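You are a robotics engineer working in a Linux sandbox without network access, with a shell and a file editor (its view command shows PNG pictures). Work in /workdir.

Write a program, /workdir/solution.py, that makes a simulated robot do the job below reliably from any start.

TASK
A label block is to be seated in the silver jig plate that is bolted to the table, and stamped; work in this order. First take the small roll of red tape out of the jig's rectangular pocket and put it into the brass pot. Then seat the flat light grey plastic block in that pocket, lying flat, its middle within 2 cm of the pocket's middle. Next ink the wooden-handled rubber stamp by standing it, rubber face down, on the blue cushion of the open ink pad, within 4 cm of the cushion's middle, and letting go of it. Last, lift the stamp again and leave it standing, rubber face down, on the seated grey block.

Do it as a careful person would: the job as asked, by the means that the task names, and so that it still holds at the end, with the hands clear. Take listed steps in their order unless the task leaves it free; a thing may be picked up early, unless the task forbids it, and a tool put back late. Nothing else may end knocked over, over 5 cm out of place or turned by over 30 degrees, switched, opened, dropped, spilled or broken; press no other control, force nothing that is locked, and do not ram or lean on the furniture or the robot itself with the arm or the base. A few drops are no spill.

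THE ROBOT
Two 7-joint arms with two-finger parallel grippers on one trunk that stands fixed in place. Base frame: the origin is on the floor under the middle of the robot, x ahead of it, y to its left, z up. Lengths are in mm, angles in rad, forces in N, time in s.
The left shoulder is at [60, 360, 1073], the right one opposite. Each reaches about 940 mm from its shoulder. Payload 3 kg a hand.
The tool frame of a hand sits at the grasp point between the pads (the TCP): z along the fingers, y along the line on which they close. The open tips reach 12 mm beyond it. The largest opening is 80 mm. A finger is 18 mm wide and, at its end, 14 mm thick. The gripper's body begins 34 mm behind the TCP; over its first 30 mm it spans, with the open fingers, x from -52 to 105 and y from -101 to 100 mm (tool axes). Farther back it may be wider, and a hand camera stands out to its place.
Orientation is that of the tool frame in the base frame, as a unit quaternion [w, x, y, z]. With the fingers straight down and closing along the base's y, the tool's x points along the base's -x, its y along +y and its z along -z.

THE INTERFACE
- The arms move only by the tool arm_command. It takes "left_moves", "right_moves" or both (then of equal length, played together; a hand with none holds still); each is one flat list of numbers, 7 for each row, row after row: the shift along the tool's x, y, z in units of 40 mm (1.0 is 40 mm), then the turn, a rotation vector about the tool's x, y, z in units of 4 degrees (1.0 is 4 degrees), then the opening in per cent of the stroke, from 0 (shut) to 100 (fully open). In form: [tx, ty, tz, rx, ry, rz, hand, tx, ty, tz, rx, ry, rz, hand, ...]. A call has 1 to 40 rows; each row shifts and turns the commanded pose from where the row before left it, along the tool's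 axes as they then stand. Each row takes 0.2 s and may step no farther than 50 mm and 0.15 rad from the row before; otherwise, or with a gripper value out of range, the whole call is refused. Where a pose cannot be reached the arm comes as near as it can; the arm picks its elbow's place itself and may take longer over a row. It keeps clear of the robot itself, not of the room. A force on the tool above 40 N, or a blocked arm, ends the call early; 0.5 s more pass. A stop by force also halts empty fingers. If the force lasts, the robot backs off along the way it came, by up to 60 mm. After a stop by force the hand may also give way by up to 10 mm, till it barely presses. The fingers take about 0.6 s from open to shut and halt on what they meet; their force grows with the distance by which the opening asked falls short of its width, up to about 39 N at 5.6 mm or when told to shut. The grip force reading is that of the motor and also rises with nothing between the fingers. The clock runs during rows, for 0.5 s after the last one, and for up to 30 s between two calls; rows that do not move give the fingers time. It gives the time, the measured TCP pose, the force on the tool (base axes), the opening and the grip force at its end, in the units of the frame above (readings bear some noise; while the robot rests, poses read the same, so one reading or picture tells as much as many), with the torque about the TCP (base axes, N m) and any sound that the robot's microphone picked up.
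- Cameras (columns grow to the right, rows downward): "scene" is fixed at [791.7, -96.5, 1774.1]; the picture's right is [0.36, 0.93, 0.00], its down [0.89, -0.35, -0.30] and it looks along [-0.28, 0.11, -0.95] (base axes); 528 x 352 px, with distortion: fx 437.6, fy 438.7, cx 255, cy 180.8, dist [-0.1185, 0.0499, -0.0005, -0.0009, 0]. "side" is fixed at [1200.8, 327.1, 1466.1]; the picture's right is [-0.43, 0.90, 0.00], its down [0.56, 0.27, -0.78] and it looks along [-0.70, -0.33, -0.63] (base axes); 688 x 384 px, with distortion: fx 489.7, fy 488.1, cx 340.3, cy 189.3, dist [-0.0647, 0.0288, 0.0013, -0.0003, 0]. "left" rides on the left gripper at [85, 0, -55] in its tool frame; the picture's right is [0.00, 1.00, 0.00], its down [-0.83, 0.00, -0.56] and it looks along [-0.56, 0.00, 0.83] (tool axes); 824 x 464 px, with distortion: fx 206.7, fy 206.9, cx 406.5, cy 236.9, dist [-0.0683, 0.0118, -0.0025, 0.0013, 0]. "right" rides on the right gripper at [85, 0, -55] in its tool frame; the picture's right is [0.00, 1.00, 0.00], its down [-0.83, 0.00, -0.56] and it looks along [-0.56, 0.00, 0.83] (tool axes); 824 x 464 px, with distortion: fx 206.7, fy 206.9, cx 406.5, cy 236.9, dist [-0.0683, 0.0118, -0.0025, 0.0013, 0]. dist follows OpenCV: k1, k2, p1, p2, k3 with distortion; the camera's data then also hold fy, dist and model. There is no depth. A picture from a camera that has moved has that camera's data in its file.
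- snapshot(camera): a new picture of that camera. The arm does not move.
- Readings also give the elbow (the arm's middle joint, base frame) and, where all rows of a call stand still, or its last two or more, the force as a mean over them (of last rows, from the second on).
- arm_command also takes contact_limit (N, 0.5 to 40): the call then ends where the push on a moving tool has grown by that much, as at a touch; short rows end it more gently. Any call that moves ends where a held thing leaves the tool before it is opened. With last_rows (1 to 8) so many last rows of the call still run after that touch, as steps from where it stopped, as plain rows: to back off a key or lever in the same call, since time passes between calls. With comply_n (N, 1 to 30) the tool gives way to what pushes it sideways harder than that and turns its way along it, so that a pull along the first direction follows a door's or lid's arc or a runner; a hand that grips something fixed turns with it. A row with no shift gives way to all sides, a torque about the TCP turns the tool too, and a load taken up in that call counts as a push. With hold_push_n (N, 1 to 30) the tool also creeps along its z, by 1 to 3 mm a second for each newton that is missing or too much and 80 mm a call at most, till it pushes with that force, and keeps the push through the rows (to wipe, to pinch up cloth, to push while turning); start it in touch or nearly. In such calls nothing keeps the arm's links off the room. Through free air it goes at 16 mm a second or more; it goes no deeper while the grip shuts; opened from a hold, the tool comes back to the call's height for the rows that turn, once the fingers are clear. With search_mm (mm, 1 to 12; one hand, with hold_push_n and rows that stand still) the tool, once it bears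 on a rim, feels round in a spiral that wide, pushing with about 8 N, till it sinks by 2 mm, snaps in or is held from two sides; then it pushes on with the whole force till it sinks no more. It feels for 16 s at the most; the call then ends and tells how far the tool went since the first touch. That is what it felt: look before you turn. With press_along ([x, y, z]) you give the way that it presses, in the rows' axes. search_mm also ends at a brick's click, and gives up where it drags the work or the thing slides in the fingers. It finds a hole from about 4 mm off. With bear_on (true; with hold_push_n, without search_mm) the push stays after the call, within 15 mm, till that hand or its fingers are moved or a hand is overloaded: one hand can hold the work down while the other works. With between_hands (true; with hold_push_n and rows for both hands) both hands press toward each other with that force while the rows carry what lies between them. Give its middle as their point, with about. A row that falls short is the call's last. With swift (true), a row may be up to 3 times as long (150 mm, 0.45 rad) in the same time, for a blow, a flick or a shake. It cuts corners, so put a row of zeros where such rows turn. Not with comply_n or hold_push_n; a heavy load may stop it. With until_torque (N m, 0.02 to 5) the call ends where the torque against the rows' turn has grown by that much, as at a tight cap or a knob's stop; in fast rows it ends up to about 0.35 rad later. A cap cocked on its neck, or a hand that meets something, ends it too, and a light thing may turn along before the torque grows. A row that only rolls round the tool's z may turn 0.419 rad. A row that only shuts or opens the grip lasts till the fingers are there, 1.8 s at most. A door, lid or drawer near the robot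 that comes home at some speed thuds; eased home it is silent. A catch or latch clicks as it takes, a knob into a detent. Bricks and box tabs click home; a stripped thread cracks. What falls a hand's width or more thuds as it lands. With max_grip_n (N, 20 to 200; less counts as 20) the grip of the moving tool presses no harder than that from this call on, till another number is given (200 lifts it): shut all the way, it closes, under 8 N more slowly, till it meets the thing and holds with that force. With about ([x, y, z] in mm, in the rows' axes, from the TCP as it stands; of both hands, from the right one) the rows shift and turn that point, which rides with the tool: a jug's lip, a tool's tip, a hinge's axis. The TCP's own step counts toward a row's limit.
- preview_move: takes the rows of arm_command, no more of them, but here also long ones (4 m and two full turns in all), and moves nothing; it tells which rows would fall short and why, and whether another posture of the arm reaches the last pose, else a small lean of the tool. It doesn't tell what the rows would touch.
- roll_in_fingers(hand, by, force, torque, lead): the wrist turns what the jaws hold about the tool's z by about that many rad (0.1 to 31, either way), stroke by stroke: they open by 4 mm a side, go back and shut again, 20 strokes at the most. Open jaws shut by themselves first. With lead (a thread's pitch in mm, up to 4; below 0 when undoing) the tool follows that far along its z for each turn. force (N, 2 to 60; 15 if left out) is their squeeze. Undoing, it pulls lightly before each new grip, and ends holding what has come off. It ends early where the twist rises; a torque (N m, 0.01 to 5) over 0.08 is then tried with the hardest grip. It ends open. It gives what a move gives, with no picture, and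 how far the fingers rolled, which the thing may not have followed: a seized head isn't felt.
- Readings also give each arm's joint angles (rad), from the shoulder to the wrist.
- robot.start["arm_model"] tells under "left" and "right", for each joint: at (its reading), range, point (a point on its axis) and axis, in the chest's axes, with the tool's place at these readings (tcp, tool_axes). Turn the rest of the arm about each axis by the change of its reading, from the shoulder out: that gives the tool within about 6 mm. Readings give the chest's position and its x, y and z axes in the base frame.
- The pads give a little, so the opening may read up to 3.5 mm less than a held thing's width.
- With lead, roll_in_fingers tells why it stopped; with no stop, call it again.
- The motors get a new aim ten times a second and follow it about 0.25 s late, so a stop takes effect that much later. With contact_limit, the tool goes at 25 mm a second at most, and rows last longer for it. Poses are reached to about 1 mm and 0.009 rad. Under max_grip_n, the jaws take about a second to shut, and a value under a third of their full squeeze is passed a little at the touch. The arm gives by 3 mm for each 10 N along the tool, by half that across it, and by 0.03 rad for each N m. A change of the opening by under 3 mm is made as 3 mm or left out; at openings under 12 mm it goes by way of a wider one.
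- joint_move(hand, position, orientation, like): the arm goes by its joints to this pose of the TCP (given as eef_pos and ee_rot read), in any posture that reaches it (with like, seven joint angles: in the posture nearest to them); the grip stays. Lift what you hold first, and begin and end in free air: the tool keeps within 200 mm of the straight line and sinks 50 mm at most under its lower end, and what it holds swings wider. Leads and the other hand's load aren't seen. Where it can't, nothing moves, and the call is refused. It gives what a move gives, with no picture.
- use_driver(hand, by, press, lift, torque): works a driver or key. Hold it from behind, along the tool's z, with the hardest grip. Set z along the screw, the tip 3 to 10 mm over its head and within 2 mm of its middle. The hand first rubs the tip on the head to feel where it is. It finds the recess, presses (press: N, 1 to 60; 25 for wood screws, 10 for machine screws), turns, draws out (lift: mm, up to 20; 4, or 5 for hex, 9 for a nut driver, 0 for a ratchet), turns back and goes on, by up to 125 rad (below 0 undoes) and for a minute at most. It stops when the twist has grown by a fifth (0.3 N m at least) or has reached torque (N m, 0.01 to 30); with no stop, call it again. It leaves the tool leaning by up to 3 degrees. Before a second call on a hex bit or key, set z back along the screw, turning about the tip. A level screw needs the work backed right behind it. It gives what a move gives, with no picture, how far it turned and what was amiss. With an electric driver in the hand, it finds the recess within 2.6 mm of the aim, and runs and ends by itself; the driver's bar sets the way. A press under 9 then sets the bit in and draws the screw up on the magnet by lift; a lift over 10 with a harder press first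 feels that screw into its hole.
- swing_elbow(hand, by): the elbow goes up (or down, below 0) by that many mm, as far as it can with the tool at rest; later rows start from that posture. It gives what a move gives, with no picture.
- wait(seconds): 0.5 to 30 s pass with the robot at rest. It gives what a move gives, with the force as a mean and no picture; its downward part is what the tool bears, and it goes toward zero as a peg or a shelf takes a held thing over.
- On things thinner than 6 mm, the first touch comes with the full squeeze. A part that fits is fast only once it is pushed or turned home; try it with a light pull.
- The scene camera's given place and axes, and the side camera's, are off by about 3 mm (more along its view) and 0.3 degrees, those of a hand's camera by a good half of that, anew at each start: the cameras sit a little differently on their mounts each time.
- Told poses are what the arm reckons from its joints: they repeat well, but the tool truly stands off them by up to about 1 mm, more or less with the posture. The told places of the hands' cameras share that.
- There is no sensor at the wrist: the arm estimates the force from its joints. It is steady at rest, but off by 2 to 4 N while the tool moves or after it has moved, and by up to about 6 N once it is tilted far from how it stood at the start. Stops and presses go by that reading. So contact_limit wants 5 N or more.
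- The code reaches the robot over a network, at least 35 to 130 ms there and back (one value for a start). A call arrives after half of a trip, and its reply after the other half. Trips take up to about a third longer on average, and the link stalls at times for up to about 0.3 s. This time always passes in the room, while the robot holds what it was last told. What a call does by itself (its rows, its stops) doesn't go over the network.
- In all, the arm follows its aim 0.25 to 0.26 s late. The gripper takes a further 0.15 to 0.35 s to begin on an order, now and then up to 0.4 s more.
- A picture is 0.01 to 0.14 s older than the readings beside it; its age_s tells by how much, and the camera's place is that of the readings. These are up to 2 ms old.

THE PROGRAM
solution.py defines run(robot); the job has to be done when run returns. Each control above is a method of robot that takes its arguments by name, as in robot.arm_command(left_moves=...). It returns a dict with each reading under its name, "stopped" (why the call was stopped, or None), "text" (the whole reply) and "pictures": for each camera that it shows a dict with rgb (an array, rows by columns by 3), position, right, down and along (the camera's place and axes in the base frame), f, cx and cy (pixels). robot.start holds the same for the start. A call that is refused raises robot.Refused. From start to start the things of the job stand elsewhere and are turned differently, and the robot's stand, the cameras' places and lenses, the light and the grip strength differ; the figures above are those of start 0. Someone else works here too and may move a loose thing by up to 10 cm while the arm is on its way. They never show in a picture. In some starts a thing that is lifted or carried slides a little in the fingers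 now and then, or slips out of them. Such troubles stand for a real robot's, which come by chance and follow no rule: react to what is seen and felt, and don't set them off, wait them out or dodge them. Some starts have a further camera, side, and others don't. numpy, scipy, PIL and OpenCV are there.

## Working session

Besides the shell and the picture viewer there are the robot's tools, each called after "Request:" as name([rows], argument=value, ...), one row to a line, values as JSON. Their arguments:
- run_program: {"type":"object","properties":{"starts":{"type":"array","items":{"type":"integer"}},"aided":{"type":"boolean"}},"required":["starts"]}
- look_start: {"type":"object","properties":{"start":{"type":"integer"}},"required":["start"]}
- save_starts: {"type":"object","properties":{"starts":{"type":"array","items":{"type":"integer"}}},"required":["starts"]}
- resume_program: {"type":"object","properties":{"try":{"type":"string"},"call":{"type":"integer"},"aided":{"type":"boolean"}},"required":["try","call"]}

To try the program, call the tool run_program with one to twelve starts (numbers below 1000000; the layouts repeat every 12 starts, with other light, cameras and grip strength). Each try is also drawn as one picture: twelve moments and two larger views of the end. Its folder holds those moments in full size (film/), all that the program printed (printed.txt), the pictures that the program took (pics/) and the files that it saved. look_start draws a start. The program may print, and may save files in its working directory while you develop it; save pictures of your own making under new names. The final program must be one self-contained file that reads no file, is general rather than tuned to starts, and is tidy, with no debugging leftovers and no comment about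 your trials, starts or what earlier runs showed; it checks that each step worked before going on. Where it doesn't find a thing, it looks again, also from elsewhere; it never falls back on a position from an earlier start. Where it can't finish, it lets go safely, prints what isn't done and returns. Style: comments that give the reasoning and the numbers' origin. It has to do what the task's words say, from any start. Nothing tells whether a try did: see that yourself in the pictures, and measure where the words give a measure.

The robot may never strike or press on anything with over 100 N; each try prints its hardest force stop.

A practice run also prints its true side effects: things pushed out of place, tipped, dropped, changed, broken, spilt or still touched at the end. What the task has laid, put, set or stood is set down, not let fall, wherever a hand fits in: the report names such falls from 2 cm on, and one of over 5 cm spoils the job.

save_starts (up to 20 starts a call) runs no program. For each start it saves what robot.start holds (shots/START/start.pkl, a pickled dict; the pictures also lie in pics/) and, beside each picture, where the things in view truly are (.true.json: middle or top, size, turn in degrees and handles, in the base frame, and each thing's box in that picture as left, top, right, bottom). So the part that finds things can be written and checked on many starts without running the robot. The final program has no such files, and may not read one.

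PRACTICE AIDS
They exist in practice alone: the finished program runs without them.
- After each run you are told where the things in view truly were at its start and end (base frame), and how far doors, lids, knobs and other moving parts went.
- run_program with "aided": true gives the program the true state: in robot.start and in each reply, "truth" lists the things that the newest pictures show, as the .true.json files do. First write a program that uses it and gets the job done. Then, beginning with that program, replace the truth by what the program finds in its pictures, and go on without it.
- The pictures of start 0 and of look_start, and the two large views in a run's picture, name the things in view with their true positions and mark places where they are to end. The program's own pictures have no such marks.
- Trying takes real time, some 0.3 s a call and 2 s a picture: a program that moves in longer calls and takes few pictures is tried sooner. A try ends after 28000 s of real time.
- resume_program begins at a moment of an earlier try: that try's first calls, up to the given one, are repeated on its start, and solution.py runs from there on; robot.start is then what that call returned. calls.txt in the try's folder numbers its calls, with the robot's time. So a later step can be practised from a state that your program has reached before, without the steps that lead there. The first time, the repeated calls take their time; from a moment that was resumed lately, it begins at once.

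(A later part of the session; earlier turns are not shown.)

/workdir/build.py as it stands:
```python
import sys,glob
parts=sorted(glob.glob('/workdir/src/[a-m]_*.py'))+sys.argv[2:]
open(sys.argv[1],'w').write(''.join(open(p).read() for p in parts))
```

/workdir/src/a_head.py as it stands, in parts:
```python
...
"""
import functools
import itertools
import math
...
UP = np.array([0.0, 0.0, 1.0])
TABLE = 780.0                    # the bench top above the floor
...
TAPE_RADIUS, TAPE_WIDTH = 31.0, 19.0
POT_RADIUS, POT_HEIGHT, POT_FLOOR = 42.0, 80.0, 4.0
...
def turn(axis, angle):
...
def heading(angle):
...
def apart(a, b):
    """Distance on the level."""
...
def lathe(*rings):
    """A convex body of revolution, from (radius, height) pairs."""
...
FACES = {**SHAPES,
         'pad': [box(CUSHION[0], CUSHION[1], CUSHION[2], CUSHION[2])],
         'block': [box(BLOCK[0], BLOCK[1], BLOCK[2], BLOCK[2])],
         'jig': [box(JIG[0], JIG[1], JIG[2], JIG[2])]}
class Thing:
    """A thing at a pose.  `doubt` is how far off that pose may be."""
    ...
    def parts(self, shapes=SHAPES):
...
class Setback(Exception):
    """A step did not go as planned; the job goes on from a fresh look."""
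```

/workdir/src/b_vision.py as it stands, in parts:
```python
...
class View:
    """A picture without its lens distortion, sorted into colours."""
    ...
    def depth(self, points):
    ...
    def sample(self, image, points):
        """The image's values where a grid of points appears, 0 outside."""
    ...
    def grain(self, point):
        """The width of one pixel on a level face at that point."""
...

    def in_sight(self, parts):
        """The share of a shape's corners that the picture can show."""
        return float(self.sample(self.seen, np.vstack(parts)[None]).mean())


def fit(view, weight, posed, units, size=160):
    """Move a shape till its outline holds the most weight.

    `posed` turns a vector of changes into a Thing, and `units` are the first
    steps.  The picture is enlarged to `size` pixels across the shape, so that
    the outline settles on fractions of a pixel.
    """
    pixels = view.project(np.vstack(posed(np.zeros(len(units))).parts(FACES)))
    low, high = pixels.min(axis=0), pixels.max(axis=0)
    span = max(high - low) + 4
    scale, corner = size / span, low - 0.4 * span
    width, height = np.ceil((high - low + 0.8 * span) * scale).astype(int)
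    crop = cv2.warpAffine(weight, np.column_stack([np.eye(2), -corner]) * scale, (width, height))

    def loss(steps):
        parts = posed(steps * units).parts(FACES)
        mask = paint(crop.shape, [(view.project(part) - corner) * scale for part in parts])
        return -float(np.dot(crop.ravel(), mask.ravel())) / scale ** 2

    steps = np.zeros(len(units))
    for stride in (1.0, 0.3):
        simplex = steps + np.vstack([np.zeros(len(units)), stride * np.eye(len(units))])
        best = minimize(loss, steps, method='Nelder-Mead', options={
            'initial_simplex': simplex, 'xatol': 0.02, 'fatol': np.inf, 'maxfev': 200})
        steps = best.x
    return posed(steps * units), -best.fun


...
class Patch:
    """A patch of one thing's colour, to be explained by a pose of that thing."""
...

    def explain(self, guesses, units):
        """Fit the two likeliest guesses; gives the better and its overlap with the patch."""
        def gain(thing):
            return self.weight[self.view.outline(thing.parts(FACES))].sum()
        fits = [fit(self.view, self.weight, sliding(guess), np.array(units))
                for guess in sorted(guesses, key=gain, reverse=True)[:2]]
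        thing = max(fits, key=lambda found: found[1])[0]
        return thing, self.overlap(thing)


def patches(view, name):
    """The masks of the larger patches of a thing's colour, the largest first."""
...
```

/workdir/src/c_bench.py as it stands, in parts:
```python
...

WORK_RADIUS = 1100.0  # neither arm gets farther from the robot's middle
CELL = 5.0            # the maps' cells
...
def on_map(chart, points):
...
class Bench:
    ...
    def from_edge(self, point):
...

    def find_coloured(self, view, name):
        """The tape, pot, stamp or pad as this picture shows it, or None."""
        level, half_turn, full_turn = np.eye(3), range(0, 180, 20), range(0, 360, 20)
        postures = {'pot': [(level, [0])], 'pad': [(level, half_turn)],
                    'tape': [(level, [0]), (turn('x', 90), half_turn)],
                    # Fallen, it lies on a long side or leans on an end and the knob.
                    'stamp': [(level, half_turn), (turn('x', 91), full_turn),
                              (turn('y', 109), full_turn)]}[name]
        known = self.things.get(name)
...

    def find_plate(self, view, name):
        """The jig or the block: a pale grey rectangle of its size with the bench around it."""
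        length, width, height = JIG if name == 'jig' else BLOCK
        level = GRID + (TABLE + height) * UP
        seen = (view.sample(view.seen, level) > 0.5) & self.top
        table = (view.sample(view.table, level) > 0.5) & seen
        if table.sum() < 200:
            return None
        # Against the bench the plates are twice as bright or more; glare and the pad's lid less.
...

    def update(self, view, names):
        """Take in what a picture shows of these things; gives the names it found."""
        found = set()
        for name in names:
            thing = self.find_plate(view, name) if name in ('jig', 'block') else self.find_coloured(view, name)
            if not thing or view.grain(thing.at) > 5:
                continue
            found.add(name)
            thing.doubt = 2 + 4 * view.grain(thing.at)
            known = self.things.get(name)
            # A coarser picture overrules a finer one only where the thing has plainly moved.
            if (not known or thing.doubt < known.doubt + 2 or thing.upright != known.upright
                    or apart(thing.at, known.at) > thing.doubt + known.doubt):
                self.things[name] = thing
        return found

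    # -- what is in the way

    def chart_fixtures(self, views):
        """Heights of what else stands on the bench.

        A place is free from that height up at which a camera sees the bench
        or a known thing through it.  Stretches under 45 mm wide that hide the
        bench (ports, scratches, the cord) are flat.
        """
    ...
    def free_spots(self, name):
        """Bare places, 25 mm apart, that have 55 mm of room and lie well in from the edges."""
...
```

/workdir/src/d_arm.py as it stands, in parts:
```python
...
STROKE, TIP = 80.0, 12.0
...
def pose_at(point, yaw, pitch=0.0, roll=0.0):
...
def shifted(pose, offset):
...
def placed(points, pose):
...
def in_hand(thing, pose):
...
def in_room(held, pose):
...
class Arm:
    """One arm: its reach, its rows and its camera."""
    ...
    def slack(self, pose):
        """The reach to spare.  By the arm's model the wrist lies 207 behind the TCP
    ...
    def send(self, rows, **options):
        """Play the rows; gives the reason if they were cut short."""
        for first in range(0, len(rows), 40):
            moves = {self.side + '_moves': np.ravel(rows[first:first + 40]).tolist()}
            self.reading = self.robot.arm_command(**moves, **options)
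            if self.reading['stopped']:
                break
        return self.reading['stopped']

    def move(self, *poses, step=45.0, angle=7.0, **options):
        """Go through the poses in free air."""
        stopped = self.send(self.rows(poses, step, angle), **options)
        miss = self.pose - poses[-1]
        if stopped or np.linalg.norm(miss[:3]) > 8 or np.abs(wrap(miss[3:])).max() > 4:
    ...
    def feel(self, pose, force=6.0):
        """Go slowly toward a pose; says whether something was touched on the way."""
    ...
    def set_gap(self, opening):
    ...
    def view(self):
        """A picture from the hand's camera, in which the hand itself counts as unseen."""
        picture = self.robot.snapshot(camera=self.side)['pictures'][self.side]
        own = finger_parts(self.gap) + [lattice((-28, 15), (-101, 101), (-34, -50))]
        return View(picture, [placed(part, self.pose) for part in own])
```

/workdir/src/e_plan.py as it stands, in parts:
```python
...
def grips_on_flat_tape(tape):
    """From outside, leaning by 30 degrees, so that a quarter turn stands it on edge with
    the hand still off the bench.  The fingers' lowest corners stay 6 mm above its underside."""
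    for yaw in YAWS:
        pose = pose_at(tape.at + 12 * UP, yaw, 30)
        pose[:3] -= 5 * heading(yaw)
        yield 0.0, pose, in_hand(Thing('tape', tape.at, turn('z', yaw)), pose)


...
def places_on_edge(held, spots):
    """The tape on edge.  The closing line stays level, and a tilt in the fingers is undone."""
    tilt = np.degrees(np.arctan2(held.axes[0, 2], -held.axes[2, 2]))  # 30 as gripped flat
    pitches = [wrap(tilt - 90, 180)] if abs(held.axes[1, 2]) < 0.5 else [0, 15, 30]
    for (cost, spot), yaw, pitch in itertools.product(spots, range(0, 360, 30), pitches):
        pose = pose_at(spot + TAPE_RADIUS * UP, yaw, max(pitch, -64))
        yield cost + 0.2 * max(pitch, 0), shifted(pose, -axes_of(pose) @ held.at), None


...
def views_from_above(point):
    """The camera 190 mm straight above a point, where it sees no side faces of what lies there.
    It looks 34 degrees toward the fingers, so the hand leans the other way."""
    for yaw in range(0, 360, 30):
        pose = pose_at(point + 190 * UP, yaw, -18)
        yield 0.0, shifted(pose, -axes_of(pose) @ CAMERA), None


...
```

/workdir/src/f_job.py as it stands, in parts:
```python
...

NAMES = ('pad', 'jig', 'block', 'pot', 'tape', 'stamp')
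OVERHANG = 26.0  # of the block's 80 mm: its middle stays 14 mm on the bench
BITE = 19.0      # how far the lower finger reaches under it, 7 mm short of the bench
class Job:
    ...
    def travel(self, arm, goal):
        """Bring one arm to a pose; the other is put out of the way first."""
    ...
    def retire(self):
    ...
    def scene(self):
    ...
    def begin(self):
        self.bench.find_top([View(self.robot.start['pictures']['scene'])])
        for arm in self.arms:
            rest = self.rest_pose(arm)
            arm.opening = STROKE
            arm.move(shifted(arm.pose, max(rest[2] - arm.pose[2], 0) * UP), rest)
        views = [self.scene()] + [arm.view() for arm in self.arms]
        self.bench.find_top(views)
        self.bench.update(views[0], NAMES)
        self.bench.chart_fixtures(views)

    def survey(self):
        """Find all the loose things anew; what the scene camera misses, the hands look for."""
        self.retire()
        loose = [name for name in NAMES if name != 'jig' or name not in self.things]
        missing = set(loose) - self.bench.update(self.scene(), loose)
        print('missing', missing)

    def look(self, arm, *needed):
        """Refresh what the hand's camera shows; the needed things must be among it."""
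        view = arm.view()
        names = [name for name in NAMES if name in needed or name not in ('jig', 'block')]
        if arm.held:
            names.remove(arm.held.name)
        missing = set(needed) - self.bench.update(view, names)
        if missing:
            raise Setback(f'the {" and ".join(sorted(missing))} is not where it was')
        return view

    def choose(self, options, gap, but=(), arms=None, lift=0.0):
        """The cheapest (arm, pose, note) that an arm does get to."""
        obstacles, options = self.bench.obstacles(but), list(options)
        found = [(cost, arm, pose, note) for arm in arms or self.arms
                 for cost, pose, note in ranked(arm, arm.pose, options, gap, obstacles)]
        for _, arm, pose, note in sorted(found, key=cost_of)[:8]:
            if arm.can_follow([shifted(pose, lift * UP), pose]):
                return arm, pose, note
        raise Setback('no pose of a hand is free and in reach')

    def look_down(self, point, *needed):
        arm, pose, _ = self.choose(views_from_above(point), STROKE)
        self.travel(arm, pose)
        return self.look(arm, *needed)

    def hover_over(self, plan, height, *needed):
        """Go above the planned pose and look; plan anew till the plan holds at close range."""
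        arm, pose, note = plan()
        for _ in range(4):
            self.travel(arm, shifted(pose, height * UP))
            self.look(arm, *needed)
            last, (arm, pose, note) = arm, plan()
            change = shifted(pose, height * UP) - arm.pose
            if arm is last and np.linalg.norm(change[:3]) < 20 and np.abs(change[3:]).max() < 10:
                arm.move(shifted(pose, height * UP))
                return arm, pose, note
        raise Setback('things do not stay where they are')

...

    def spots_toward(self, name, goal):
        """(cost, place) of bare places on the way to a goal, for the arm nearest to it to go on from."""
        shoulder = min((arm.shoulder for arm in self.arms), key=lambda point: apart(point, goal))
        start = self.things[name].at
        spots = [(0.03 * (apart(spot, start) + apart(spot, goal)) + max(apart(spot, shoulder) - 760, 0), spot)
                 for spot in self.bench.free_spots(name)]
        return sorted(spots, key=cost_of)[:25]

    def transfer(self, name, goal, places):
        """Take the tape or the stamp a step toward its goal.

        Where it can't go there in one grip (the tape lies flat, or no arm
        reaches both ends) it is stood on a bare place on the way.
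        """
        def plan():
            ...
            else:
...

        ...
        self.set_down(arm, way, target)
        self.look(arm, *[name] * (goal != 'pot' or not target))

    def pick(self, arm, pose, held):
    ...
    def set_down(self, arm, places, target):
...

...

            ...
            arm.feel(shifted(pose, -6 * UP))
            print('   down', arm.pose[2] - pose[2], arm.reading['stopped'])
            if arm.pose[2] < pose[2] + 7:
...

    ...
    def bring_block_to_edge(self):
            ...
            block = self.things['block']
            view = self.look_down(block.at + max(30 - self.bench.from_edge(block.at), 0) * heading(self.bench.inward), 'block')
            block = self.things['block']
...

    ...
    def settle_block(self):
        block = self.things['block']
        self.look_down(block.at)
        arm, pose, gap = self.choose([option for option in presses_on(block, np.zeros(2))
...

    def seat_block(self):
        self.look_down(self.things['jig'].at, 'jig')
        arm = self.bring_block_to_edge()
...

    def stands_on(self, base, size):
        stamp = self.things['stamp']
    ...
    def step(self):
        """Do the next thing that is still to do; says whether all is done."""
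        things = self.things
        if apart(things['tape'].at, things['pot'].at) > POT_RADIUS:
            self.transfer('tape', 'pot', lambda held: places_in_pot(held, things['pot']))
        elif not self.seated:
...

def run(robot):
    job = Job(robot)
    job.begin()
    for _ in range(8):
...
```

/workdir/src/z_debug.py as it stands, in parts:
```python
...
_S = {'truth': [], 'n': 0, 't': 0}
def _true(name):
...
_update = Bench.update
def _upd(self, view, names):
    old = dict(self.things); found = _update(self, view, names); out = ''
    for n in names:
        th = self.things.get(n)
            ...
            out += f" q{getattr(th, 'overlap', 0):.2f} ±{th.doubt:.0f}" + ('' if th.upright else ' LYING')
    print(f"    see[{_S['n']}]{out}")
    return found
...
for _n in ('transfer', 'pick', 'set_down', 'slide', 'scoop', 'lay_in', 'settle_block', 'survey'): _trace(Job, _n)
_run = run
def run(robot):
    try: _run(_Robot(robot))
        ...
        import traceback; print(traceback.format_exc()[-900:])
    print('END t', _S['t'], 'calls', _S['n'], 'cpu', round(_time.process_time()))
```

Request:
run_program(starts=[0], aided=true)

```text
start 0: the program ran to its end; ended at 50 s after 35 calls; force stops 0; side effects: insulating tape is still touched; picture: runs/010_start0/film.png
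truly, at the start (base frame, mm): insulating tape middle [656.0, -194.0, 799.0], turned 28.0 degrees; brass oil pot middle [682.0, 135.0, 820.0], turned 138.0 degrees; plastic test coupon middle [630.0, -14.0, 786.0], turned -90.0 degrees; pocket of the coupon jig top [660.0, -200.0, 790.0], turned -90.0 degrees; rubber stamp middle [802.0, 83.0, 819.0], turned -7.0 degrees; ink pad top [635.0, 288.0, 794.0], turned 38.0 degrees; green start button middle [590.0, -585.0, 873.0], slid to -0.0 (shut 0.0, open 5.0); ink pad middle [612.0, 317.0, 788.0], turned 38.0 degrees; speed dial middle [720.0, -620.0, 874.0], turned to 90.0 degrees (shut 0.0, open 270.0); red stop button middle [590.0, -650.0, 873.0], slid to -0.0 (shut 0.0, open 5.0); spindle plug middle [680.0, -484.0, 700.0], turned 180.0 degrees
truly, at the end (base frame, mm): insulating tape middle [700.0, 426.0, 834.0], turned -4.0 degrees; brass oil pot middle [682.0, 135.0, 820.0], turned 138.0 degrees; plastic test coupon middle [630.0, -14.0, 786.0], turned -90.0 degrees; pocket of the coupon jig top [660.0, -200.0, 790.0], turned -90.0 degrees; rubber stamp middle [802.0, 83.0, 819.0], turned -7.0 degrees; ink pad top [635.0, 288.0, 794.0], turned 38.0 degrees; ink pad middle [612.0, 317.0, 788.0], turned 38.0 degrees; spindle tool middle [899.0, 373.0, 849.0], turned 43.0 degrees; red stop button middle [590.0, -650.0, 873.0], slid to -0.0 (shut 0.0, open 5.0); green start button middle [590.0, -585.0, 873.0], slid to -0.0 (shut 0.0, open 5.0); vacuum valve lever middle [595.0, -778.0, 889.0], turned to 0.0 degrees (shut 0.0, open 90.0)
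truly, parts that move: green start button slides from 0 (shut) to 5 (open) mm: -0 at the start, -0 to -0 on the way, -0 at the end; speed dial turns from 0 (shut) to 270 (open) degrees: 90 at the start, 90 to 90 on the way, 90 at the end; red stop button slides from 0 (shut) to 5 (open) mm: -0 at the start, -0 to -0 on the way, -0 at the end; vacuum valve lever turns from 0 (shut) to 90 (open) degrees: 0 at the start, 0 to 0 on the way, 0 at the end
      true tape [ 656. -194.  799.] yaw 28 tilt 0  [3]
      true pot [682. 135. 820.] yaw 138 tilt 0  [3]
      true block [630. -14. 786.] yaw -90 tilt 0  [3]
      true jig [ 660. -200.  790.] yaw -90 tilt 0  [3]
      true stamp [802.  83. 819.] yaw -7 tilt 0  [3]
      true pad [635. 288. 794.] yaw 38 tilt 0  [3]
    see[5] | pad e[-1.4 -3. ] 0.6d q0.79 ±12 | jig e[-2.3 -3.5] -0.1d q1.38 ±11 | block e[-1.8 -3.3] -0.2d q1.52 ±11 | pot e[-1.  -2.6] q0.91 ±12 | tape e[-2.2 -3.6] q0.82 ±11 | stamp e[-1.2 -2.4] 0.9d q0.93 ±11
  > transfer [5] t=7 tape pot
    see[8] | tape e[2.7 0. ] q0.98 ±5
  > pick [10] t=22 left [ 654.4 -191.5  811.5  -30.    30.     0. ]
  > set_down [14] t=29 left []
      true tape [702. 425. 832.] yaw -4 tilt 30  [17]
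    see[17]
   down 21.40769515458669 stopped in row 3 (left hand): the force on the tool changed by as much as was asked; the commanded pose now lies on the row's line, as far along as the tool got
      true tape [699. 426. 834.] yaw -4 tilt 30  [24]
    see[24]
   down 21.70769515458676 stopped in row 3 (left hand): the force on the tool changed by as much as was asked; the commanded pose now lies on the row's line, as far along as the tool got
    see[31]
   down 20.607695154586736 stopped in row 3 (left hand): the force on the tool changed by as much as was asked; the commanded pose now lies on the row's line, as far along as the tool got
Traceback (most recent call last):
  File "solution.py", line 1351, in run
    try: _run(_Robot(robot))
         ~~~~^^^^^^^^^^^^^^^
  File "solution.py", line 1296, in run
    if job.step():
       ~~~~~~~~^^
  File "solution.py", line 1279, in step
    self.transfer('tape', 'pot', lambda held: places_in_pot(held, things['pot']))
    ~~~~~~~~~~~~~^^^^^^^^^^^^^^^^^^^^^^^^^^^^^^^^^^^^^^^^^^^^^^^^^^^^^^^^^^^^^^^^
  File "solution.py", line 1346, in g
    return f(self, *a, **k)
  File "solution.py", line 1090, in transfer
    self.set_down(arm, way, target)
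    ~~~~~~~~~~~~~^^^^^^^^^^^^^^^^^^
  File "solution.py", line 1346, in g
    return f(self, *a, **k)
  File "solution.py", line 1120, in set_down
    raise Setback(f'the {name} catches on something on its way down')
<run_path>.Setback: the tape catches on something on its way down

END t 49.6 calls 35 cpu 5
```

```bash
cd /workdir && wc -l src/*.py solution.py && sed -i 's/np.arctan2(held.axes\[0, 2\], -held.axes\[2, 2\])/np.arctan2(-held.axes[0, 2], -held.axes[2, 2])/' src/e_plan.py && python3 build.py solution.py src/z_debug.py
```

```text
   109 src/a_head.py
   205 src/b_vision.py
   255 src/c_bench.py
   163 src/d_arm.py
   204 src/e_plan.py
   362 src/f_job.py
    56 src/z_debug.py
  1354 solution.py
  2708 total
```

Request:
run_program(starts=[0], aided=true)

```text
start 0: the program ran to its end; ended at 187 s after 128 calls; force stops 0; side effects: none; picture: runs/011_start0/film.png
truly, at the start (base frame, mm): insulating tape middle [656.0, -194.0, 799.0], turned 28.0 degrees; brass oil pot middle [682.0, 135.0, 820.0], turned 138.0 degrees; plastic test coupon middle [630.0, -14.0, 786.0], turned -90.0 degrees; pocket of the coupon jig top [660.0, -200.0, 790.0], turned -90.0 degrees; rubber stamp middle [802.0, 83.0, 819.0], turned -7.0 degrees; ink pad top [635.0, 288.0, 794.0], turned 38.0 degrees; green start button middle [590.0, -585.0, 873.0], slid to -0.0 (shut 0.0, open 5.0); ink pad middle [612.0, 317.0, 788.0], turned 38.0 degrees; speed dial middle [720.0, -620.0, 874.0], turned to 90.0 degrees (shut 0.0, open 270.0); red stop button middle [590.0, -650.0, 873.0], slid to -0.0 (shut 0.0, open 5.0); spindle plug middle [680.0, -484.0, 700.0], turned 180.0 degrees
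truly, at the end (base frame, mm): insulating tape middle [684.0, 134.0, 814.0], turned -180.0 degrees; brass oil pot middle [682.0, 135.0, 820.0], turned 138.0 degrees; plastic test coupon middle [662.0, -201.0, 796.0], turned -90.0 degrees; pocket of the coupon jig top [660.0, -200.0, 790.0], turned -90.0 degrees; rubber stamp middle [802.0, 83.0, 819.0], turned -7.0 degrees; ink pad top [635.0, 288.0, 794.0], turned 38.0 degrees; spindle cord middle [791.0, -267.0, 607.0]; spindle plug middle [680.0, -484.0, 700.0], turned 180.0 degrees; green start button middle [590.0, -585.0, 873.0], slid to -0.0 (shut 0.0, open 5.0); speed dial middle [720.0, -620.0, 874.0], turned to 90.0 degrees (shut 0.0, open 270.0)
truly, parts that move: green start button slides from 0 (shut) to 5 (open) mm: -0 at the start, -0 to -0 on the way, -0 at the end; speed dial turns from 0 (shut) to 270 (open) degrees: 90 at the start, 90 to 90 on the way, 90 at the end; red stop button slides from 0 (shut) to 5 (open) mm: -0 at the start, -0 to -0 on the way, -0 at the end; vacuum valve lever turns from 0 (shut) to 90 (open) degrees: 0 at the start, 0 to 0 on the way, 0 at the end; spindle shaft turns from 0 (shut) to 360 (open) degrees: 0 at the start, 0 to 0 on the way, 0 at the end
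and): the force on the tool changed by as much as was asked; the commanded pose now lies on the row's line, as far along as the tool got
      true tape [684. 134. 814.] yaw -180 tilt 90  [69]
    see[69] | pad e[-2.1  1.5] 0.1d q0.85 ±8 | pot e[2.1 0.3] q0.97 ±7 | tape e[2.7 1.3] q0.84 ±6 LYING
    see[73] | jig e[ 0.4 -2.4] 0.0d q1.58 ±6
    see[76] | block e[ 0.1 -2.4] -0.5d q1.53 ±6 | pot e[ 1.1 -1.7] q0.99 ±8 | tape e[ 6.  27.5] q0.86 ±8 LYING | stamp e[ 2.6 -1.9] 7.1d q0.88 ±9
   station [-65.9   0.4   0. ] 0.17440777205501945
  > slide [76] t=116 [ 0. -8.]
    see[79] | block e[ 1.1 -2. ] -0.5d q1.26 ±5
   touch 0.5
      true block [569. -13. 786.] yaw -90 tilt 0  [89]
    see[89] | block e[ 1.4 -1.9] -0.7d q1.32 ±6
   station [-5.2  0.   0. ] 0.43482945815293306
  > slide [89] t=133 [ 0. -8.]
    see[92] | block e[ 2.1 -1.9] -0.2d q1.16 ±5
   touch 0.2999999999999545
      true block [566. -13. 786.] yaw -90 tilt 0  [102]
    see[102] | block e[ 1.5 -1.5] -0.3d q1.30 ±6 | stamp e[1.5 3.6] -66.6d q0.73 ±11 LYING
   station [-2.4  0.   0. ] -0.010477551767138493
  > scoop [102] t=145 right
  > lay_in [109] t=160 right
      true block [ 674. -201.  849.] yaw -90 tilt 45  [112]
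   lay -0.26143571373722807 stopped in row 8 (right hand): the force on the tool changed by as much as was asked; the commanded pose now lies on the row's line, as far along as the tool got
  > settle_block [120] t=175
      true block [ 662. -201.  796.] yaw -90 tilt 0  [123]
    see[123]
   seat 0.39999999999997726
  > transfer [128] t=187 stamp pad
 "solution.py", line 1351, in run
    try: _run(_Robot(robot))
         ~~~~^^^^^^^^^^^^^^^
  File "solution.py", line 1296, in run
    if job.step():
       ~~~~~~~~^^
  File "solution.py", line 1283, in step
    self.transfer('stamp', 'pad', lambda held: places_on_face(held, things['pad'], CUSHION))
    ~~~~~~~~~~~~~^^^^^^^^^^^^^^^^^^^^^^^^^^^^^^^^^^^^^^^^^^^^^^^^^^^^^^^^^^^^^^^^^^^^^^^^^^^
  File "solution.py", line 1346, in g
    return f(self, *a, **k)
  File "solution.py", line 1088, in transfer
    arm, pose, (held, way, target) = self.hover_over(plan, HOVER, name)
                                     ~~~~~~~~~~~~~~~^^^^^^^^^^^^^^^^^^^
  File "solution.py", line 1021, in hover_over
    arm, pose, note = plan()
                      ~~~~^^
  File "solution.py", line 1086, in plan
    raise Setback(f'no hand can take the {name} on')
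<run_path>.Setback: no hand can take the stamp on

END t 186.8 calls 128 cpu 16
```

```bash
cd /workdir && cat runs/011_start0/printed.txt | cut -c1-200 | head -40; ls runs/011_start0 runs/011_start0/pics | tr '\n' ' '; cd runs/011_start0/pics; python3 /workdir/grid.py /tmp/a.png 3 0.65 $(ls *_right.png *_left.png | sort | sed -n '5,22p')
```

```text
      true tape [ 656. -194.  799.] yaw 28 tilt 0  [3]
      true pot [682. 135. 820.] yaw 138 tilt 0  [3]
      true block [630. -14. 786.] yaw -90 tilt 0  [3]
      true jig [ 660. -200.  790.] yaw -90 tilt 0  [3]
      true stamp [802.  83. 819.] yaw -7 tilt 0  [3]
      true pad [635. 288. 794.] yaw 38 tilt 0  [3]
    see[5] | pad e[-1.4 -3. ] 0.6d q0.79 ±12 | jig e[-2.3 -3.5] -0.1d q1.38 ±11 | block e[-1.8 -3.3] -0.2d q1.52 ±11 | pot e[-1.1 -2.6] q0.91 ±12 | tape e[-2.2 -3.6] q0.82 ±11 | stamp e[-1.2 -2.4] 1.0
  > transfer [5] t=7 tape pot
    see[8] | tape e[1.3 0.3] q0.93 ±5 | stamp e[19.2 29.4] 26.1d q0.66 ±20
  > pick [10] t=20 left [ 652.4 -195.   811.5   15.    30.     0. ]
  > set_down [14] t=28 left []
      true tape [621. 472. 837.] yaw 147 tilt 89  [17]
    see[17] | pad e[0.3 4. ] 0.7d q0.87 ±8 | stamp e[-0.4 -2. ] -10.8d q0.89 ±18
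      STOP 20 stopped in row 1 (left hand): the held thing left the tool; the commanded pose is now the measured one
   down 24.899999999999977 stopped in row 1 (left hand): the held thing left the tool; the commanded pose is now the measured one
      true tape [620. 468. 789.] yaw 77 tilt 0  [24]
    see[24] | pad e[-0.1  3.9] 0.3d q0.86 ±8 | stamp e[-0.3 -1.7] -9.4d q0.89 ±17
   down -3.2000000000000455 stopped in row 8 (left hand): the force on the tool changed by as much as was asked; the commanded pose now lies on the row's line, as far along as the tool got
      true tape [610. 474. 789.] yaw 79 tilt 0  [30]
    see[30] | pad e[0.8 3.3] 0.6d q0.85 ±8 | pot e[-0.9  0.5] q0.94 ±13 | tape e[1.1 1.5] q0.87 ±6 | stamp e[ 0.2 -2.5] -5.3d q0.89 ±17
  > transfer [30] t=45 tape pot
    see[33] | tape e[0.6 0.1] q0.95 ±5
  > pick [35] t=52 left [607.  477.6 801.5 -45.   30.    0. ]
  > set_down [39] t=59 left []
      true tape [625. 476. 837.] yaw 150 tilt 90  [42]
    see[42] | pad e[0.1 3.5] 0.0d q0.86 ±8 | pot e[-0.8  0.7] q0.95 ±14 | stamp e[-0.2 -1.9] -8.4d q0.89 ±17
   down -0.39999999999997726 stopped in row 8 (left hand): the force on the tool changed by as much as was asked; the commanded pose now lies on the row's line, as far along as the tool got
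      true tape [631. 472. 811.] yaw 150 tilt 90  [48]
    see[48] | pad e[-0.   3.4] 0.8d q0.85 ±8 | pot e[-0.3 -0.5] q0.95 ±13 | tape e[ 0.7 -0.1] q0.93 ±5 LYING | stamp e[ 0.1 -3.2] -6.5d q0.88 ±17
  > transfer [48] t=70 tape pot
    see[51] | pad e[-2.   0.9] 2.0d q0.91 ±9 | tape e[1.9 0.1] q0.91 ±5 LYING
  > pick [53] t=76 left [632.9 472.1 837.  -29.9   0.    0. ]
  > set_down [57] t=83 left ['pot']
      true tape [680. 135. 899.] yaw 150 tilt 90  [60]
    see[60] | pad e[2.7 0.6] 5.5d q0.88 ±7 | pot e[ 2.1 -0.1] q0.99 ±7 | stamp e[-132.4   51. ] -69.3d q0.65 ±6
      true tape [683. 135. 900.] yaw 179 tilt 90  [63]
    see[63] | pad e[-2.4  1.8] 0.7d q0.85 ±8 | pot e[2.2 0.1] q0.98 ±7
   down 6.899999999999977 stopped in row 24 (left hand): the force on the tool changed by as much as was asked; the commanded pose now lies on the row's line, as far along as the tool got
      true tape [684. 134. 814.] yaw -180 tilt 90  [69]
    see[69] | pad e[-2.1  1.5] 0.1d q0.85 ±8 | pot e[2.1 0.3] q0.97 ±7 | tape e[2.7 1.3] q0.84 ±6 LYING
runs/011_start0: calls.txt film film.png pics printed.txt solution.py  runs/011_start0/pics: 000_left.json 000_left.png 000_right.json 000_right.png 000_scene.json 000_scene.png 000_side.json 000_side.png 004_scene.json 004_scene.png 005_right.json 005_right.png 006_left.json 006_left.png 010_left.json 010_left.png 021_left.json 021_left.png 028_left.json 028_left.png 036_left.json 036_left.png 040_left.json 040_left.png 051_left.json 051_left.png 058_left.json 058_left.png 061_left.json 061_left.png 073_left.json 073_left.png 076_left.json 076_left.png 083_left.json 083_left.png 089_right.json 089_right.png 092_right.json 092_right.png 096_right.json 096_right.png 107_right.json 107_right.png 110_right.json 110_right.png 122_right.json 122_right.png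 134_right.json 134_right.png 146_right.json 146_right.png 
```

View /tmp/a.png

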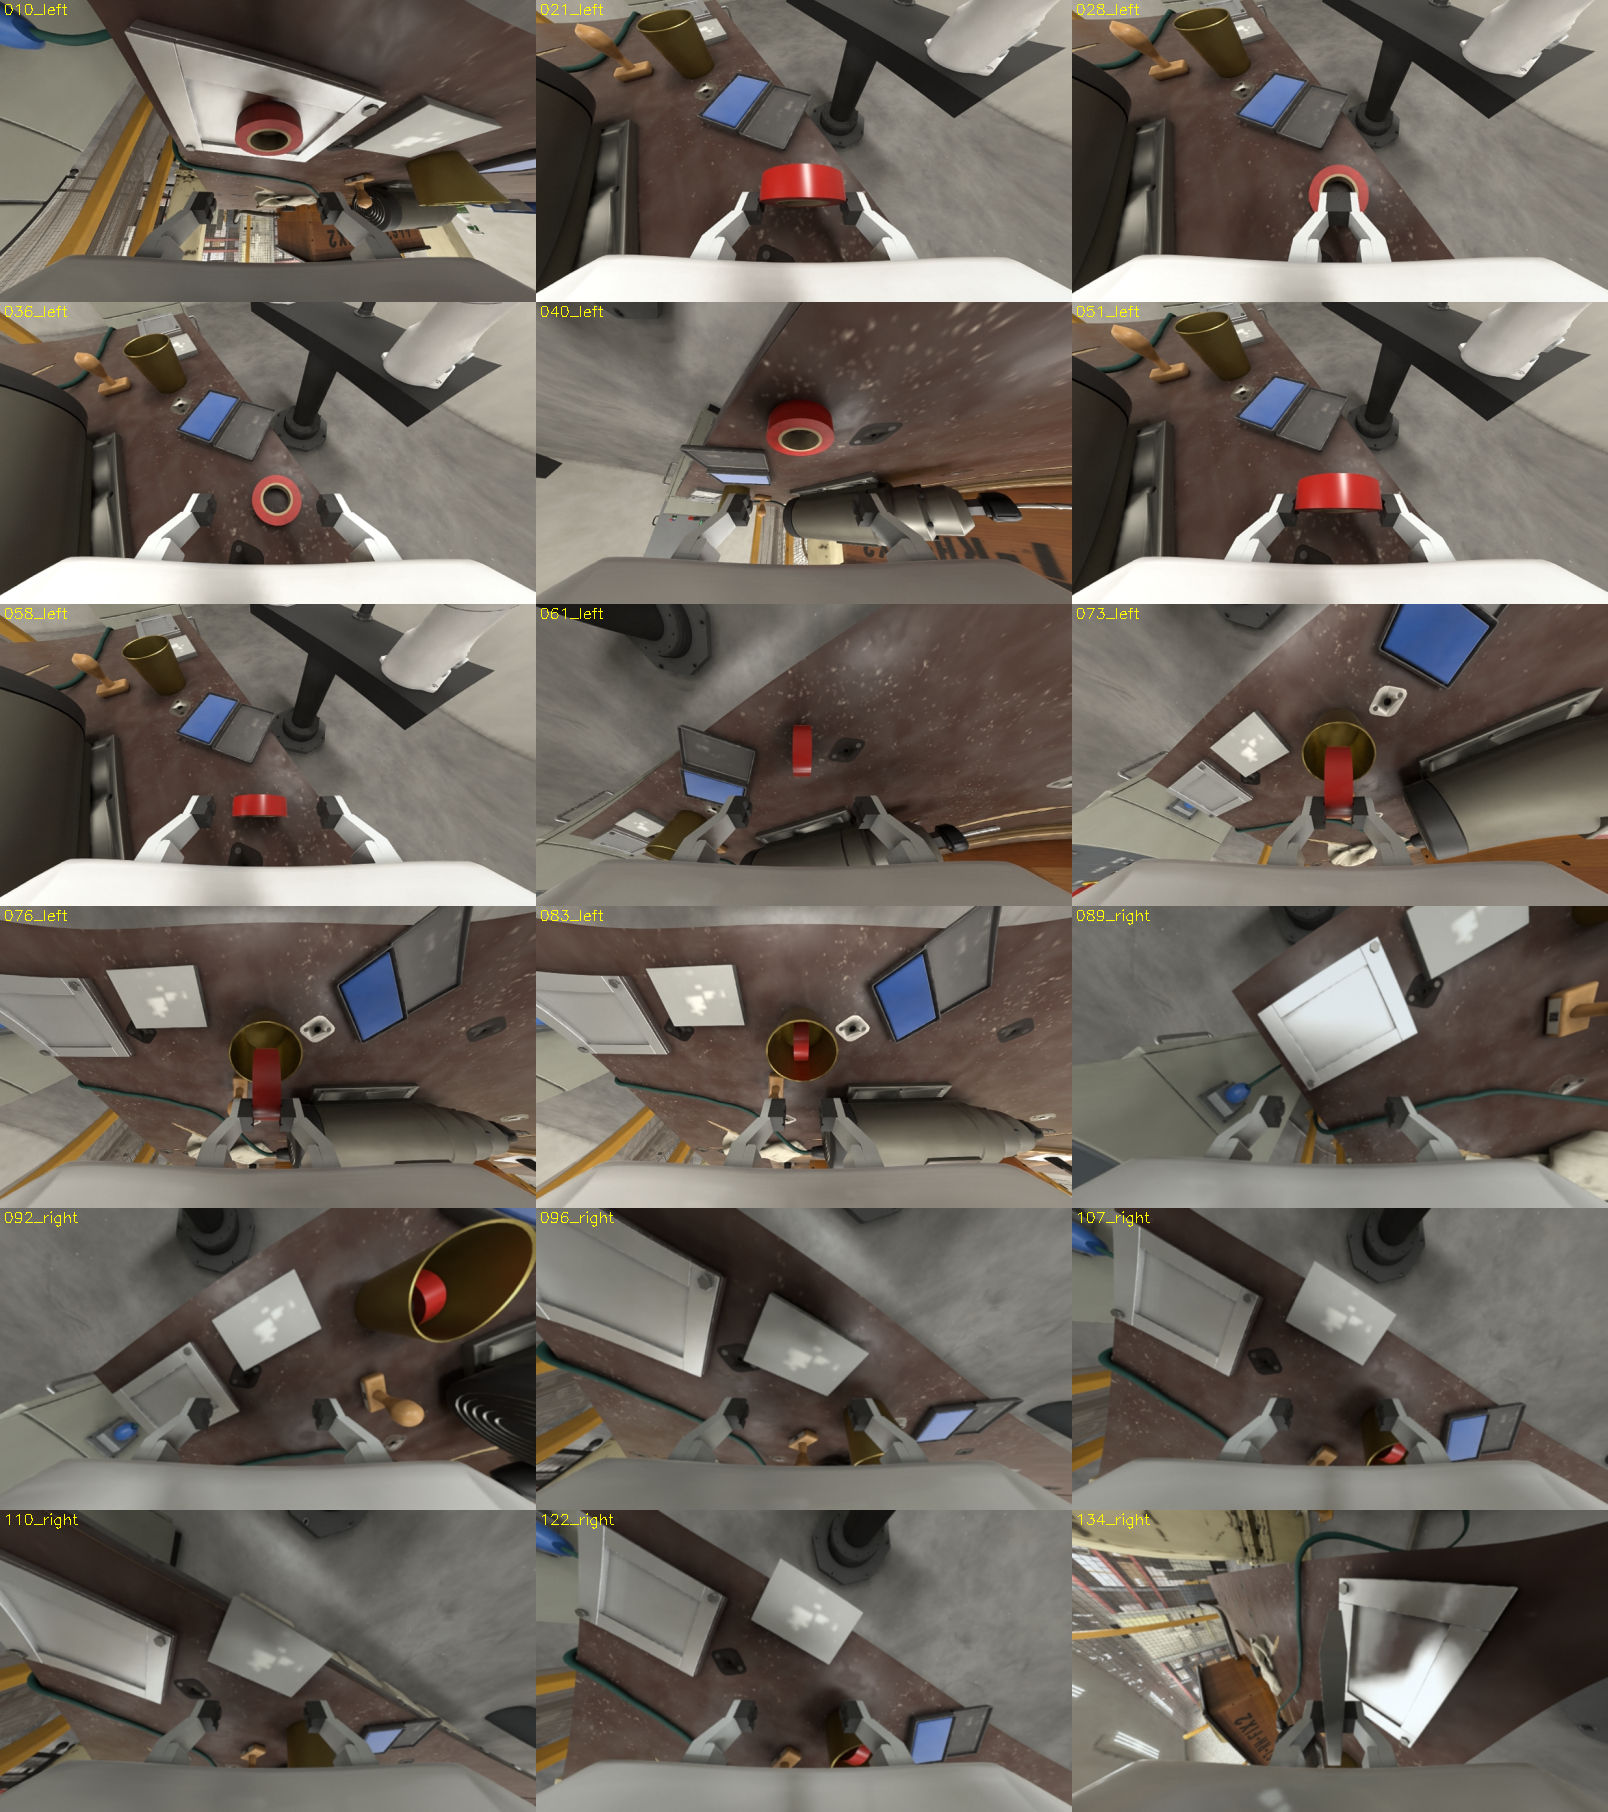

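```bash
cd /workdir && python3 - <<'E'
def sub(p,*pairs):
    s=open(p).read()
    for a,b in pairs:
        assert s.count(a)==1,(p,a,s.count(a)); s=s.replace(a,b)
    open(p,'w').write(s)
def cut(p,a,b,new):
    s=open(p).read(); i=s.index(a); j=s.index(b,i) if b else len(s); open(p,'w').write(s[:i]+new+s[j:])
open('/workdir/ed.py','w').write('''def sub(p,*pairs):
    p='/workdir/src/'+p; s=open(p).read()
    for a,b in pairs:
        assert s.count(a)==1,(p,a,s.count(a)); s=s.replace(a,b)
    open(p,'w').write(s)
def cut(p,a,b,new):
    p='/workdir/src/'+p; s=open(p).read(); i=s.index(a); j=s.index(b,i) if b else len(s); open(p,'w').write(s[:i]+new+s[j:])
''')
from ed import *
cut('c_bench.py',"    def find_coloured","    def find_plate",'''    def find_coloured(self, view, name, least):
        """The tape, pot, stamp or pad, if a pose of it overlaps a patch by at least that share."""
        level, half_turn, full_turn = np.eye(3), range(0, 180, 20), range(0, 360, 20)
        postures = {'pot': [(level, [0])], 'pad': [(level, half_turn)],
                    'tape': [(level, [0]), (turn('x', 90), half_turn)],
                    # Fallen, it lies on a long side or leans on an end and the knob.
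                    'stamp': [(level, half_turn), (turn('x', 91), full_turn),
                              (turn('y', 109), full_turn)]}[name]
        known = self.things.get(name)
        best, best_overlap = None, least
        for mask in patches(view, name):
            patch = Patch(view, name, mask)
            if name == 'tape' and self.in_pot(patch):
                return Thing(name, self.things['pot'].at + (POT_FLOOR + TAPE_RADIUS) * UP, turn('x', 90))
            for posture, yaws in postures:
                guesses = self.guesses(patch, posture, yaws)
                if not guesses or best_overlap > 0.88:
                    continue
                expected = view.outline(guesses[0].parts(FACES)) & patch.open
                if not 0.4 < patch.mask.sum() / max(expected.sum(), 1) < 2.5:
                    continue
                thing, overlap = patch.explain(guesses, (6.0, 6.0, 10.0) if len(yaws) > 1 else (6.0, 6.0))
                # From afar two postures can look alike: a change of posture has to be plain.
                if thing.upright != (known.upright if known else True):
                    overlap -= 0.08
                if overlap > best_overlap and patch.in_sight(thing) > least - 0.1:
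                    best, best_overlap = thing, overlap
        if best and name == 'pad':  # the lid is on the side where the bench is hidden
            flipped = Thing(name, best.at, turn('z', 180) @ best.axes)
            lid = np.array([(x, y, 5) for x in range(-45, 50, 10) for y in range(45, 105, 10)])
            best = max(best, flipped, key=lambda pad: np.mean(
                view.sample(~view.table, (lid @ pad.axes.T + pad.at)[None])
                * on_map(self.top, lid @ pad.axes.T + pad.at)))
        if best:
            best.overlap = best_overlap
        return best

    def in_pot(self, patch):
        """Whether the patch shows within the pot's mouth, and fills some of it."""
        pot = self.things.get('pot')
        if not pot or patch.view.depth(pot.at) < 50:
            return False
        mouth = patch.view.outline([lathe((POT_RADIUS + 3, POT_HEIGHT)) + pot.at])
        return (patch.mask & mouth).sum() > max(0.9 * patch.mask.sum(), 0.04 * mouth.sum())

''')
cut('c_bench.py',"    def update(","    # -- what is in the way",'''    def update(self, view, wanted, others=()):
        """Take in what a picture shows; gives those of the wanted things that it doesn't.

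        The others are seen in passing, often aslant or half hidden, so they
        count only where the picture is good and they have plainly moved.
        """
        missing = []
        for name in (name for name in NAMES if name in wanted or name in others):
            if name in ('jig', 'block'):
                thing = self.find_plate(view, name)
            else:
                thing = self.find_coloured(view, name, 0.65 if name in wanted else 0.8)
            known = self.things.get(name)
            if thing:
                thing.doubt = 2 + 4 * view.grain(thing.at)
            if name in wanted and not thing:
                missing.append(name)
            elif name in wanted or (thing and known and thing.doubt < 15 and thing.upright == known.upright
                                    and apart(thing.at, known.at) > thing.doubt + known.doubt):
                self.things[name] = thing
        return missing

''')
sub('c_bench.py',("WORK_RADIUS = 1100.0","# In the order in which they are looked for: the later ones may rest on the earlier.\nNAMES = ('pad', 'jig', 'block', 'pot', 'tape', 'stamp')\nWORK_RADIUS = 1100.0"))
cut('b_vision.py',"\n    def in_sight","\n\ndef fit(","")
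sub('b_vision.py',("    def explain(",'''    def in_sight(self, thing):
        """The share of the thing's outline that nothing hides."""
        outline = self.view.outline(thing.parts(FACES))
        return (outline & self.open).sum() / max(outline.sum(), 1)

    def explain('''))
sub('e_plan.py',("pose = pose_at(tape.at + 12 * UP, yaw, 30)\n        pose[:3] -= 5 * heading(yaw)","pose = pose_at(tape.at + 12 * UP - 3 * heading(yaw), yaw, 30)"))
sub('d_arm.py',('''            if self.reading['stopped']:
                break
        return self.reading['stopped']
''','''            if self.reading['stopped']:
                break
        stopped = self.reading['stopped']
        if self.held and ('left the tool' in (stopped or '') or self.gap < 4):
            name, self.held = self.held.name, None
            raise Setback(f'the {name} slipped out of the fingers')
        return stopped
'''),
('''        return View(picture, [placed(part, self.pose) for part in own])
''','''        return View(picture, [placed(part, self.pose) for part in own])

    def check_hold(self, view):
        """See how the tape or the stamp lies in the fingers now: between the flat
        pads it can slide two ways and turn about the closing line."""
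        pose, held = self.pose, self.held
        expected = view.outline(in_room(held, pose).parts())
        masks = [mask for mask in patches(view, held.name) if (mask & expected).any()]
        if not masks:
            return
        patch = Patch(view, held.name, max(masks, key=lambda mask: (mask & expected).sum()))

        def posed(change):
            tilt = turn('y', change[2] if len(change) > 2 else 0.0)
            return in_room(Thing(held.name, tilt @ held.at + [change[0], 0, change[1]], tilt @ held.axes), pose)

        round_about_pads = abs(held.axes[1, 2]) > 0.9 and held.name == 'tape'
        thing, _ = fit(view, patch.weight, posed, np.array([3.0, 3.0, 8.0][:3 - round_about_pads]))
        thing.overlap = patch.overlap(thing)
        self.last_fit = thing
        if patch.overlap(thing) > 0.75:
            self.held = in_hand(thing, pose)
'''))
sub('f_job.py',("NAMES = ('pad', 'jig', 'block', 'pot', 'tape', 'stamp')\n",""))
cut('f_job.py',"        self.bench.update(views[0], NAMES)","    def choose",'''        self.bench.update(views[0], NAMES)
        self.bench.chart_fixtures(views)

    def survey(self):
        """Find the things anew; what the scene camera misses, the hands look for."""
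        self.retire()
        wanted = [name for name in NAMES if name not in self.things or name in self.loose()]
        missing = self.bench.update(self.scene(), wanted)
        places = [self.things[name].at for name in ('pot', 'jig') if name in self.things]
        bench = self.bench
        foot = bench.edge - heading(bench.inward + 90) * (bench.edge @ heading(bench.inward + 90))
        places += [foot + 130 * heading(bench.inward) + offset * heading(bench.inward + 90)
                   for offset in (0, 250, -250, 500, -500)]
        for place in places:
            if missing and on_map(bench.top, place):
                with contextlib.suppress(Setback):
                    missing = bench.update(self.view_from_above(place, 260.0).view(), missing)
        if missing:
            raise Setback(f'the {" and the ".join(missing)} cannot be found')

    def loose(self):
        """The things that have still to be watched."""
        return ['pad', 'pot', 'stamp'] + ['tape'] * (not self.tape_in_pot()) + ['block'] * (not self.seated)

    def look(self, arm, *wanted):
        """Refresh what the hand's camera shows.  What is wanted and not there
        may have been moved, so it is looked for from higher up and from the scene camera."""
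        view = arm.view()
        others = [name for name in self.loose() if name != 'block']
        if arm.held:
            others = [name for name in others if name != arm.held.name]
            arm.check_hold(view)
        missing = self.bench.update(view, wanted, others)
        if missing:
            missing = self.bench.update(self.scene(), missing)
        if missing and arm.slack(shifted(arm.pose, 70 * UP)) > 5:
            arm.move(shifted(arm.pose, 70 * UP))
            view = arm.view()
            missing = self.bench.update(view, missing)
        if missing:
            raise Setback(f'the {" and the ".join(missing)} is not where it was')
        return view

''')
cut('f_job.py',"    def look_down","    def hover_over",'''    def view_from_above(self, point, height=190.0):
        """Bring a camera over a point; gives its arm."""
        arm, pose, _ = self.choose(views_from_above(point + height * UP), STROKE)
        self.travel(arm, pose)
        return arm

''')
s=open('src/f_job.py').read()
s=s.replace("view = self.look_down(block.at + max(30 - self.bench.from_edge(block.at), 0) * heading(self.bench.inward), 'block')","above = block.at + max(30 - self.bench.from_edge(block.at), 0) * heading(self.bench.inward)\n            view = self.look(self.view_from_above(above), 'block')")
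s=s.replace("self.look_down(block.at)","self.look(self.view_from_above(block.at))").replace("self.look_down(self.things['jig'].at, 'jig')","self.look(self.view_from_above(self.things['jig'].at), 'jig')")
open('src/f_job.py','w').write(s)
sub('e_plan.py',("pose = pose_at(point + 190 * UP, yaw, -18)","pose = pose_at(point, yaw, -18)"),
('"""The camera 190 mm straight above a point, where it sees no side faces of what lies there.','"""The camera at a point; straight under it, it sees no side faces of what lies there.'))
sub('a_head.py',("import functools\n","import contextlib\nimport functools\n"))
cut('f_job.py',"    def spots_toward","    def transfer",'''    def spots_toward(self, name, goal):
        """(cost, place) of bare places on the way to a goal, from which one arm can go on to it."""
        def stretch(arm, point, limit):  # 800 mm is the reach with a hand nearly upright, 880 leaning
            distance = apart(arm.shoulder, point)
            return 0.1 * max(distance - limit + 100, 0) + 100 * (distance > limit)

        start = self.things[name].at
        spots = [(0.05 * (apart(spot, start) + apart(spot, goal))
                  + min(stretch(arm, spot, 850) + stretch(arm, goal, 800 if name == 'tape' else 880)
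                        for arm in self.arms), spot) for spot in self.bench.free_spots(name)]
        return sorted(spots, key=cost_of)[:40]

''')
sub('f_job.py',("        self.look(arm, *[name] * (goal != 'pot' or not target))\n","        self.look(arm, name)\n"),
("        if apart(things['tape'].at, things['pot'].at) > POT_RADIUS:\n","        if not self.tape_in_pot():\n"),
("    def stands_on(",'''    def tape_in_pot(self):
        tape, pot = self.things.get('tape'), self.things.get('pot')
        return bool(tape and pot and apart(tape.at, pot.at) < POT_RADIUS)

    def stands_on('''))
cut('f_job.py',"\n\ndef run(robot)",None,'''
    def back_off(self):
        """After a setback: set down what is still held, open the hand and lift it clear."""
        arm = self.busy
        if not arm:
            return
        if arm.held and arm.held.name != 'block':
            name = arm.held.name
            spots = sorted(((0.05 * apart(spot, arm.pose), spot) for spot in self.bench.free_spots(name)), key=cost_of)
            way = places_on_edge if name == 'tape' else places_on_bench
            with contextlib.suppress(Setback):
                self.set_down(arm, lambda held: way(held, spots[:40]), [])
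        if arm.held:
            arm.feel(pose_at((*arm.pose[:2], TABLE), *arm.pose[3:]))
            arm.held = None
            arm.set_gap(min(arm.gap + 15, STROKE))
        arm.move(shifted(arm.pose, 60 * UP), step=20.0)
        arm.set_gap(STROKE)


def run(robot):
    job = Job(robot)
    job.begin()
    lost = len(job.things) < len(NAMES)
    for _ in range(20):
        try:
            if lost:
                job.back_off()
                job.survey()
            lost = False
            if job.step():
                break
        except Setback as setback:
            print('Setback:', setback)
            lost = True
    job.retire()
''')
sub('z_debug.py',("def _upd(self, view, names):\n    old = dict(self.things); found = _update(self, view, names); out = ''\n    for n in names:","def _upd(self, view, wanted, others=()):\n    old = dict(self.things); found = _update(self, view, wanted, others); out = ''\n    for n in NAMES:"),
('''print(f"    see[{_S['n']}]{out}")''','''print(f"    see[{_S['n']}]{out}", *(['MISSING', found] if found else []))'''),
("_run = run\n",'''_ch = Arm.check_hold
def _check(self, view):
    h0 = self.held; self.last_fit = None; _ch(self, view); h = self.held; t = _true(h.name); th = in_room(h, self.pose)
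    e = th.at + th.axes @ [0, 0, 39 if h.name == 'stamp' else 0] - t['centre'] if t else None
    print(f"    hold {h.name} moved {h.at - h0.at} {np.degrees(np.arcsin((h.axes @ h0.axes.T)[0, 2])):.1f}d q{self.last_fit.overlap if self.last_fit else 0:.2f} err {e} tilt {np.degrees(np.arccos(min(abs(th.axes[2, 2]), 1))):.1f} true {t and t['tilt']}")
Arm.check_hold = _check
_log = []
def print(*a): _log.append(' '.join(str(round(x, 1) if isinstance(x, float) else x)[:900] for x in a))
_run = run
'''),
("    print('END t', _S['t'], 'calls', _S['n'], 'cpu', round(_time.process_time()))\n","    print('END t', _S['t'], 'calls', _S['n'], 'cpu', round(_time.process_time()))\n    open('log.txt', 'w').write('\\n'.join(_log) + '\\n')\n"))
s=open('src/f_job.py').read().replace("arm.pose[2] - pose[2], arm.reading['stopped'])","arm.pose[2] - pose[2], bool(arm.reading['stopped']))"); open('src/f_job.py','w').write(s)
E
python3 build.py solution.py src/z_debug.py && python3 -c "import solution"
```

```text
(no output)
```

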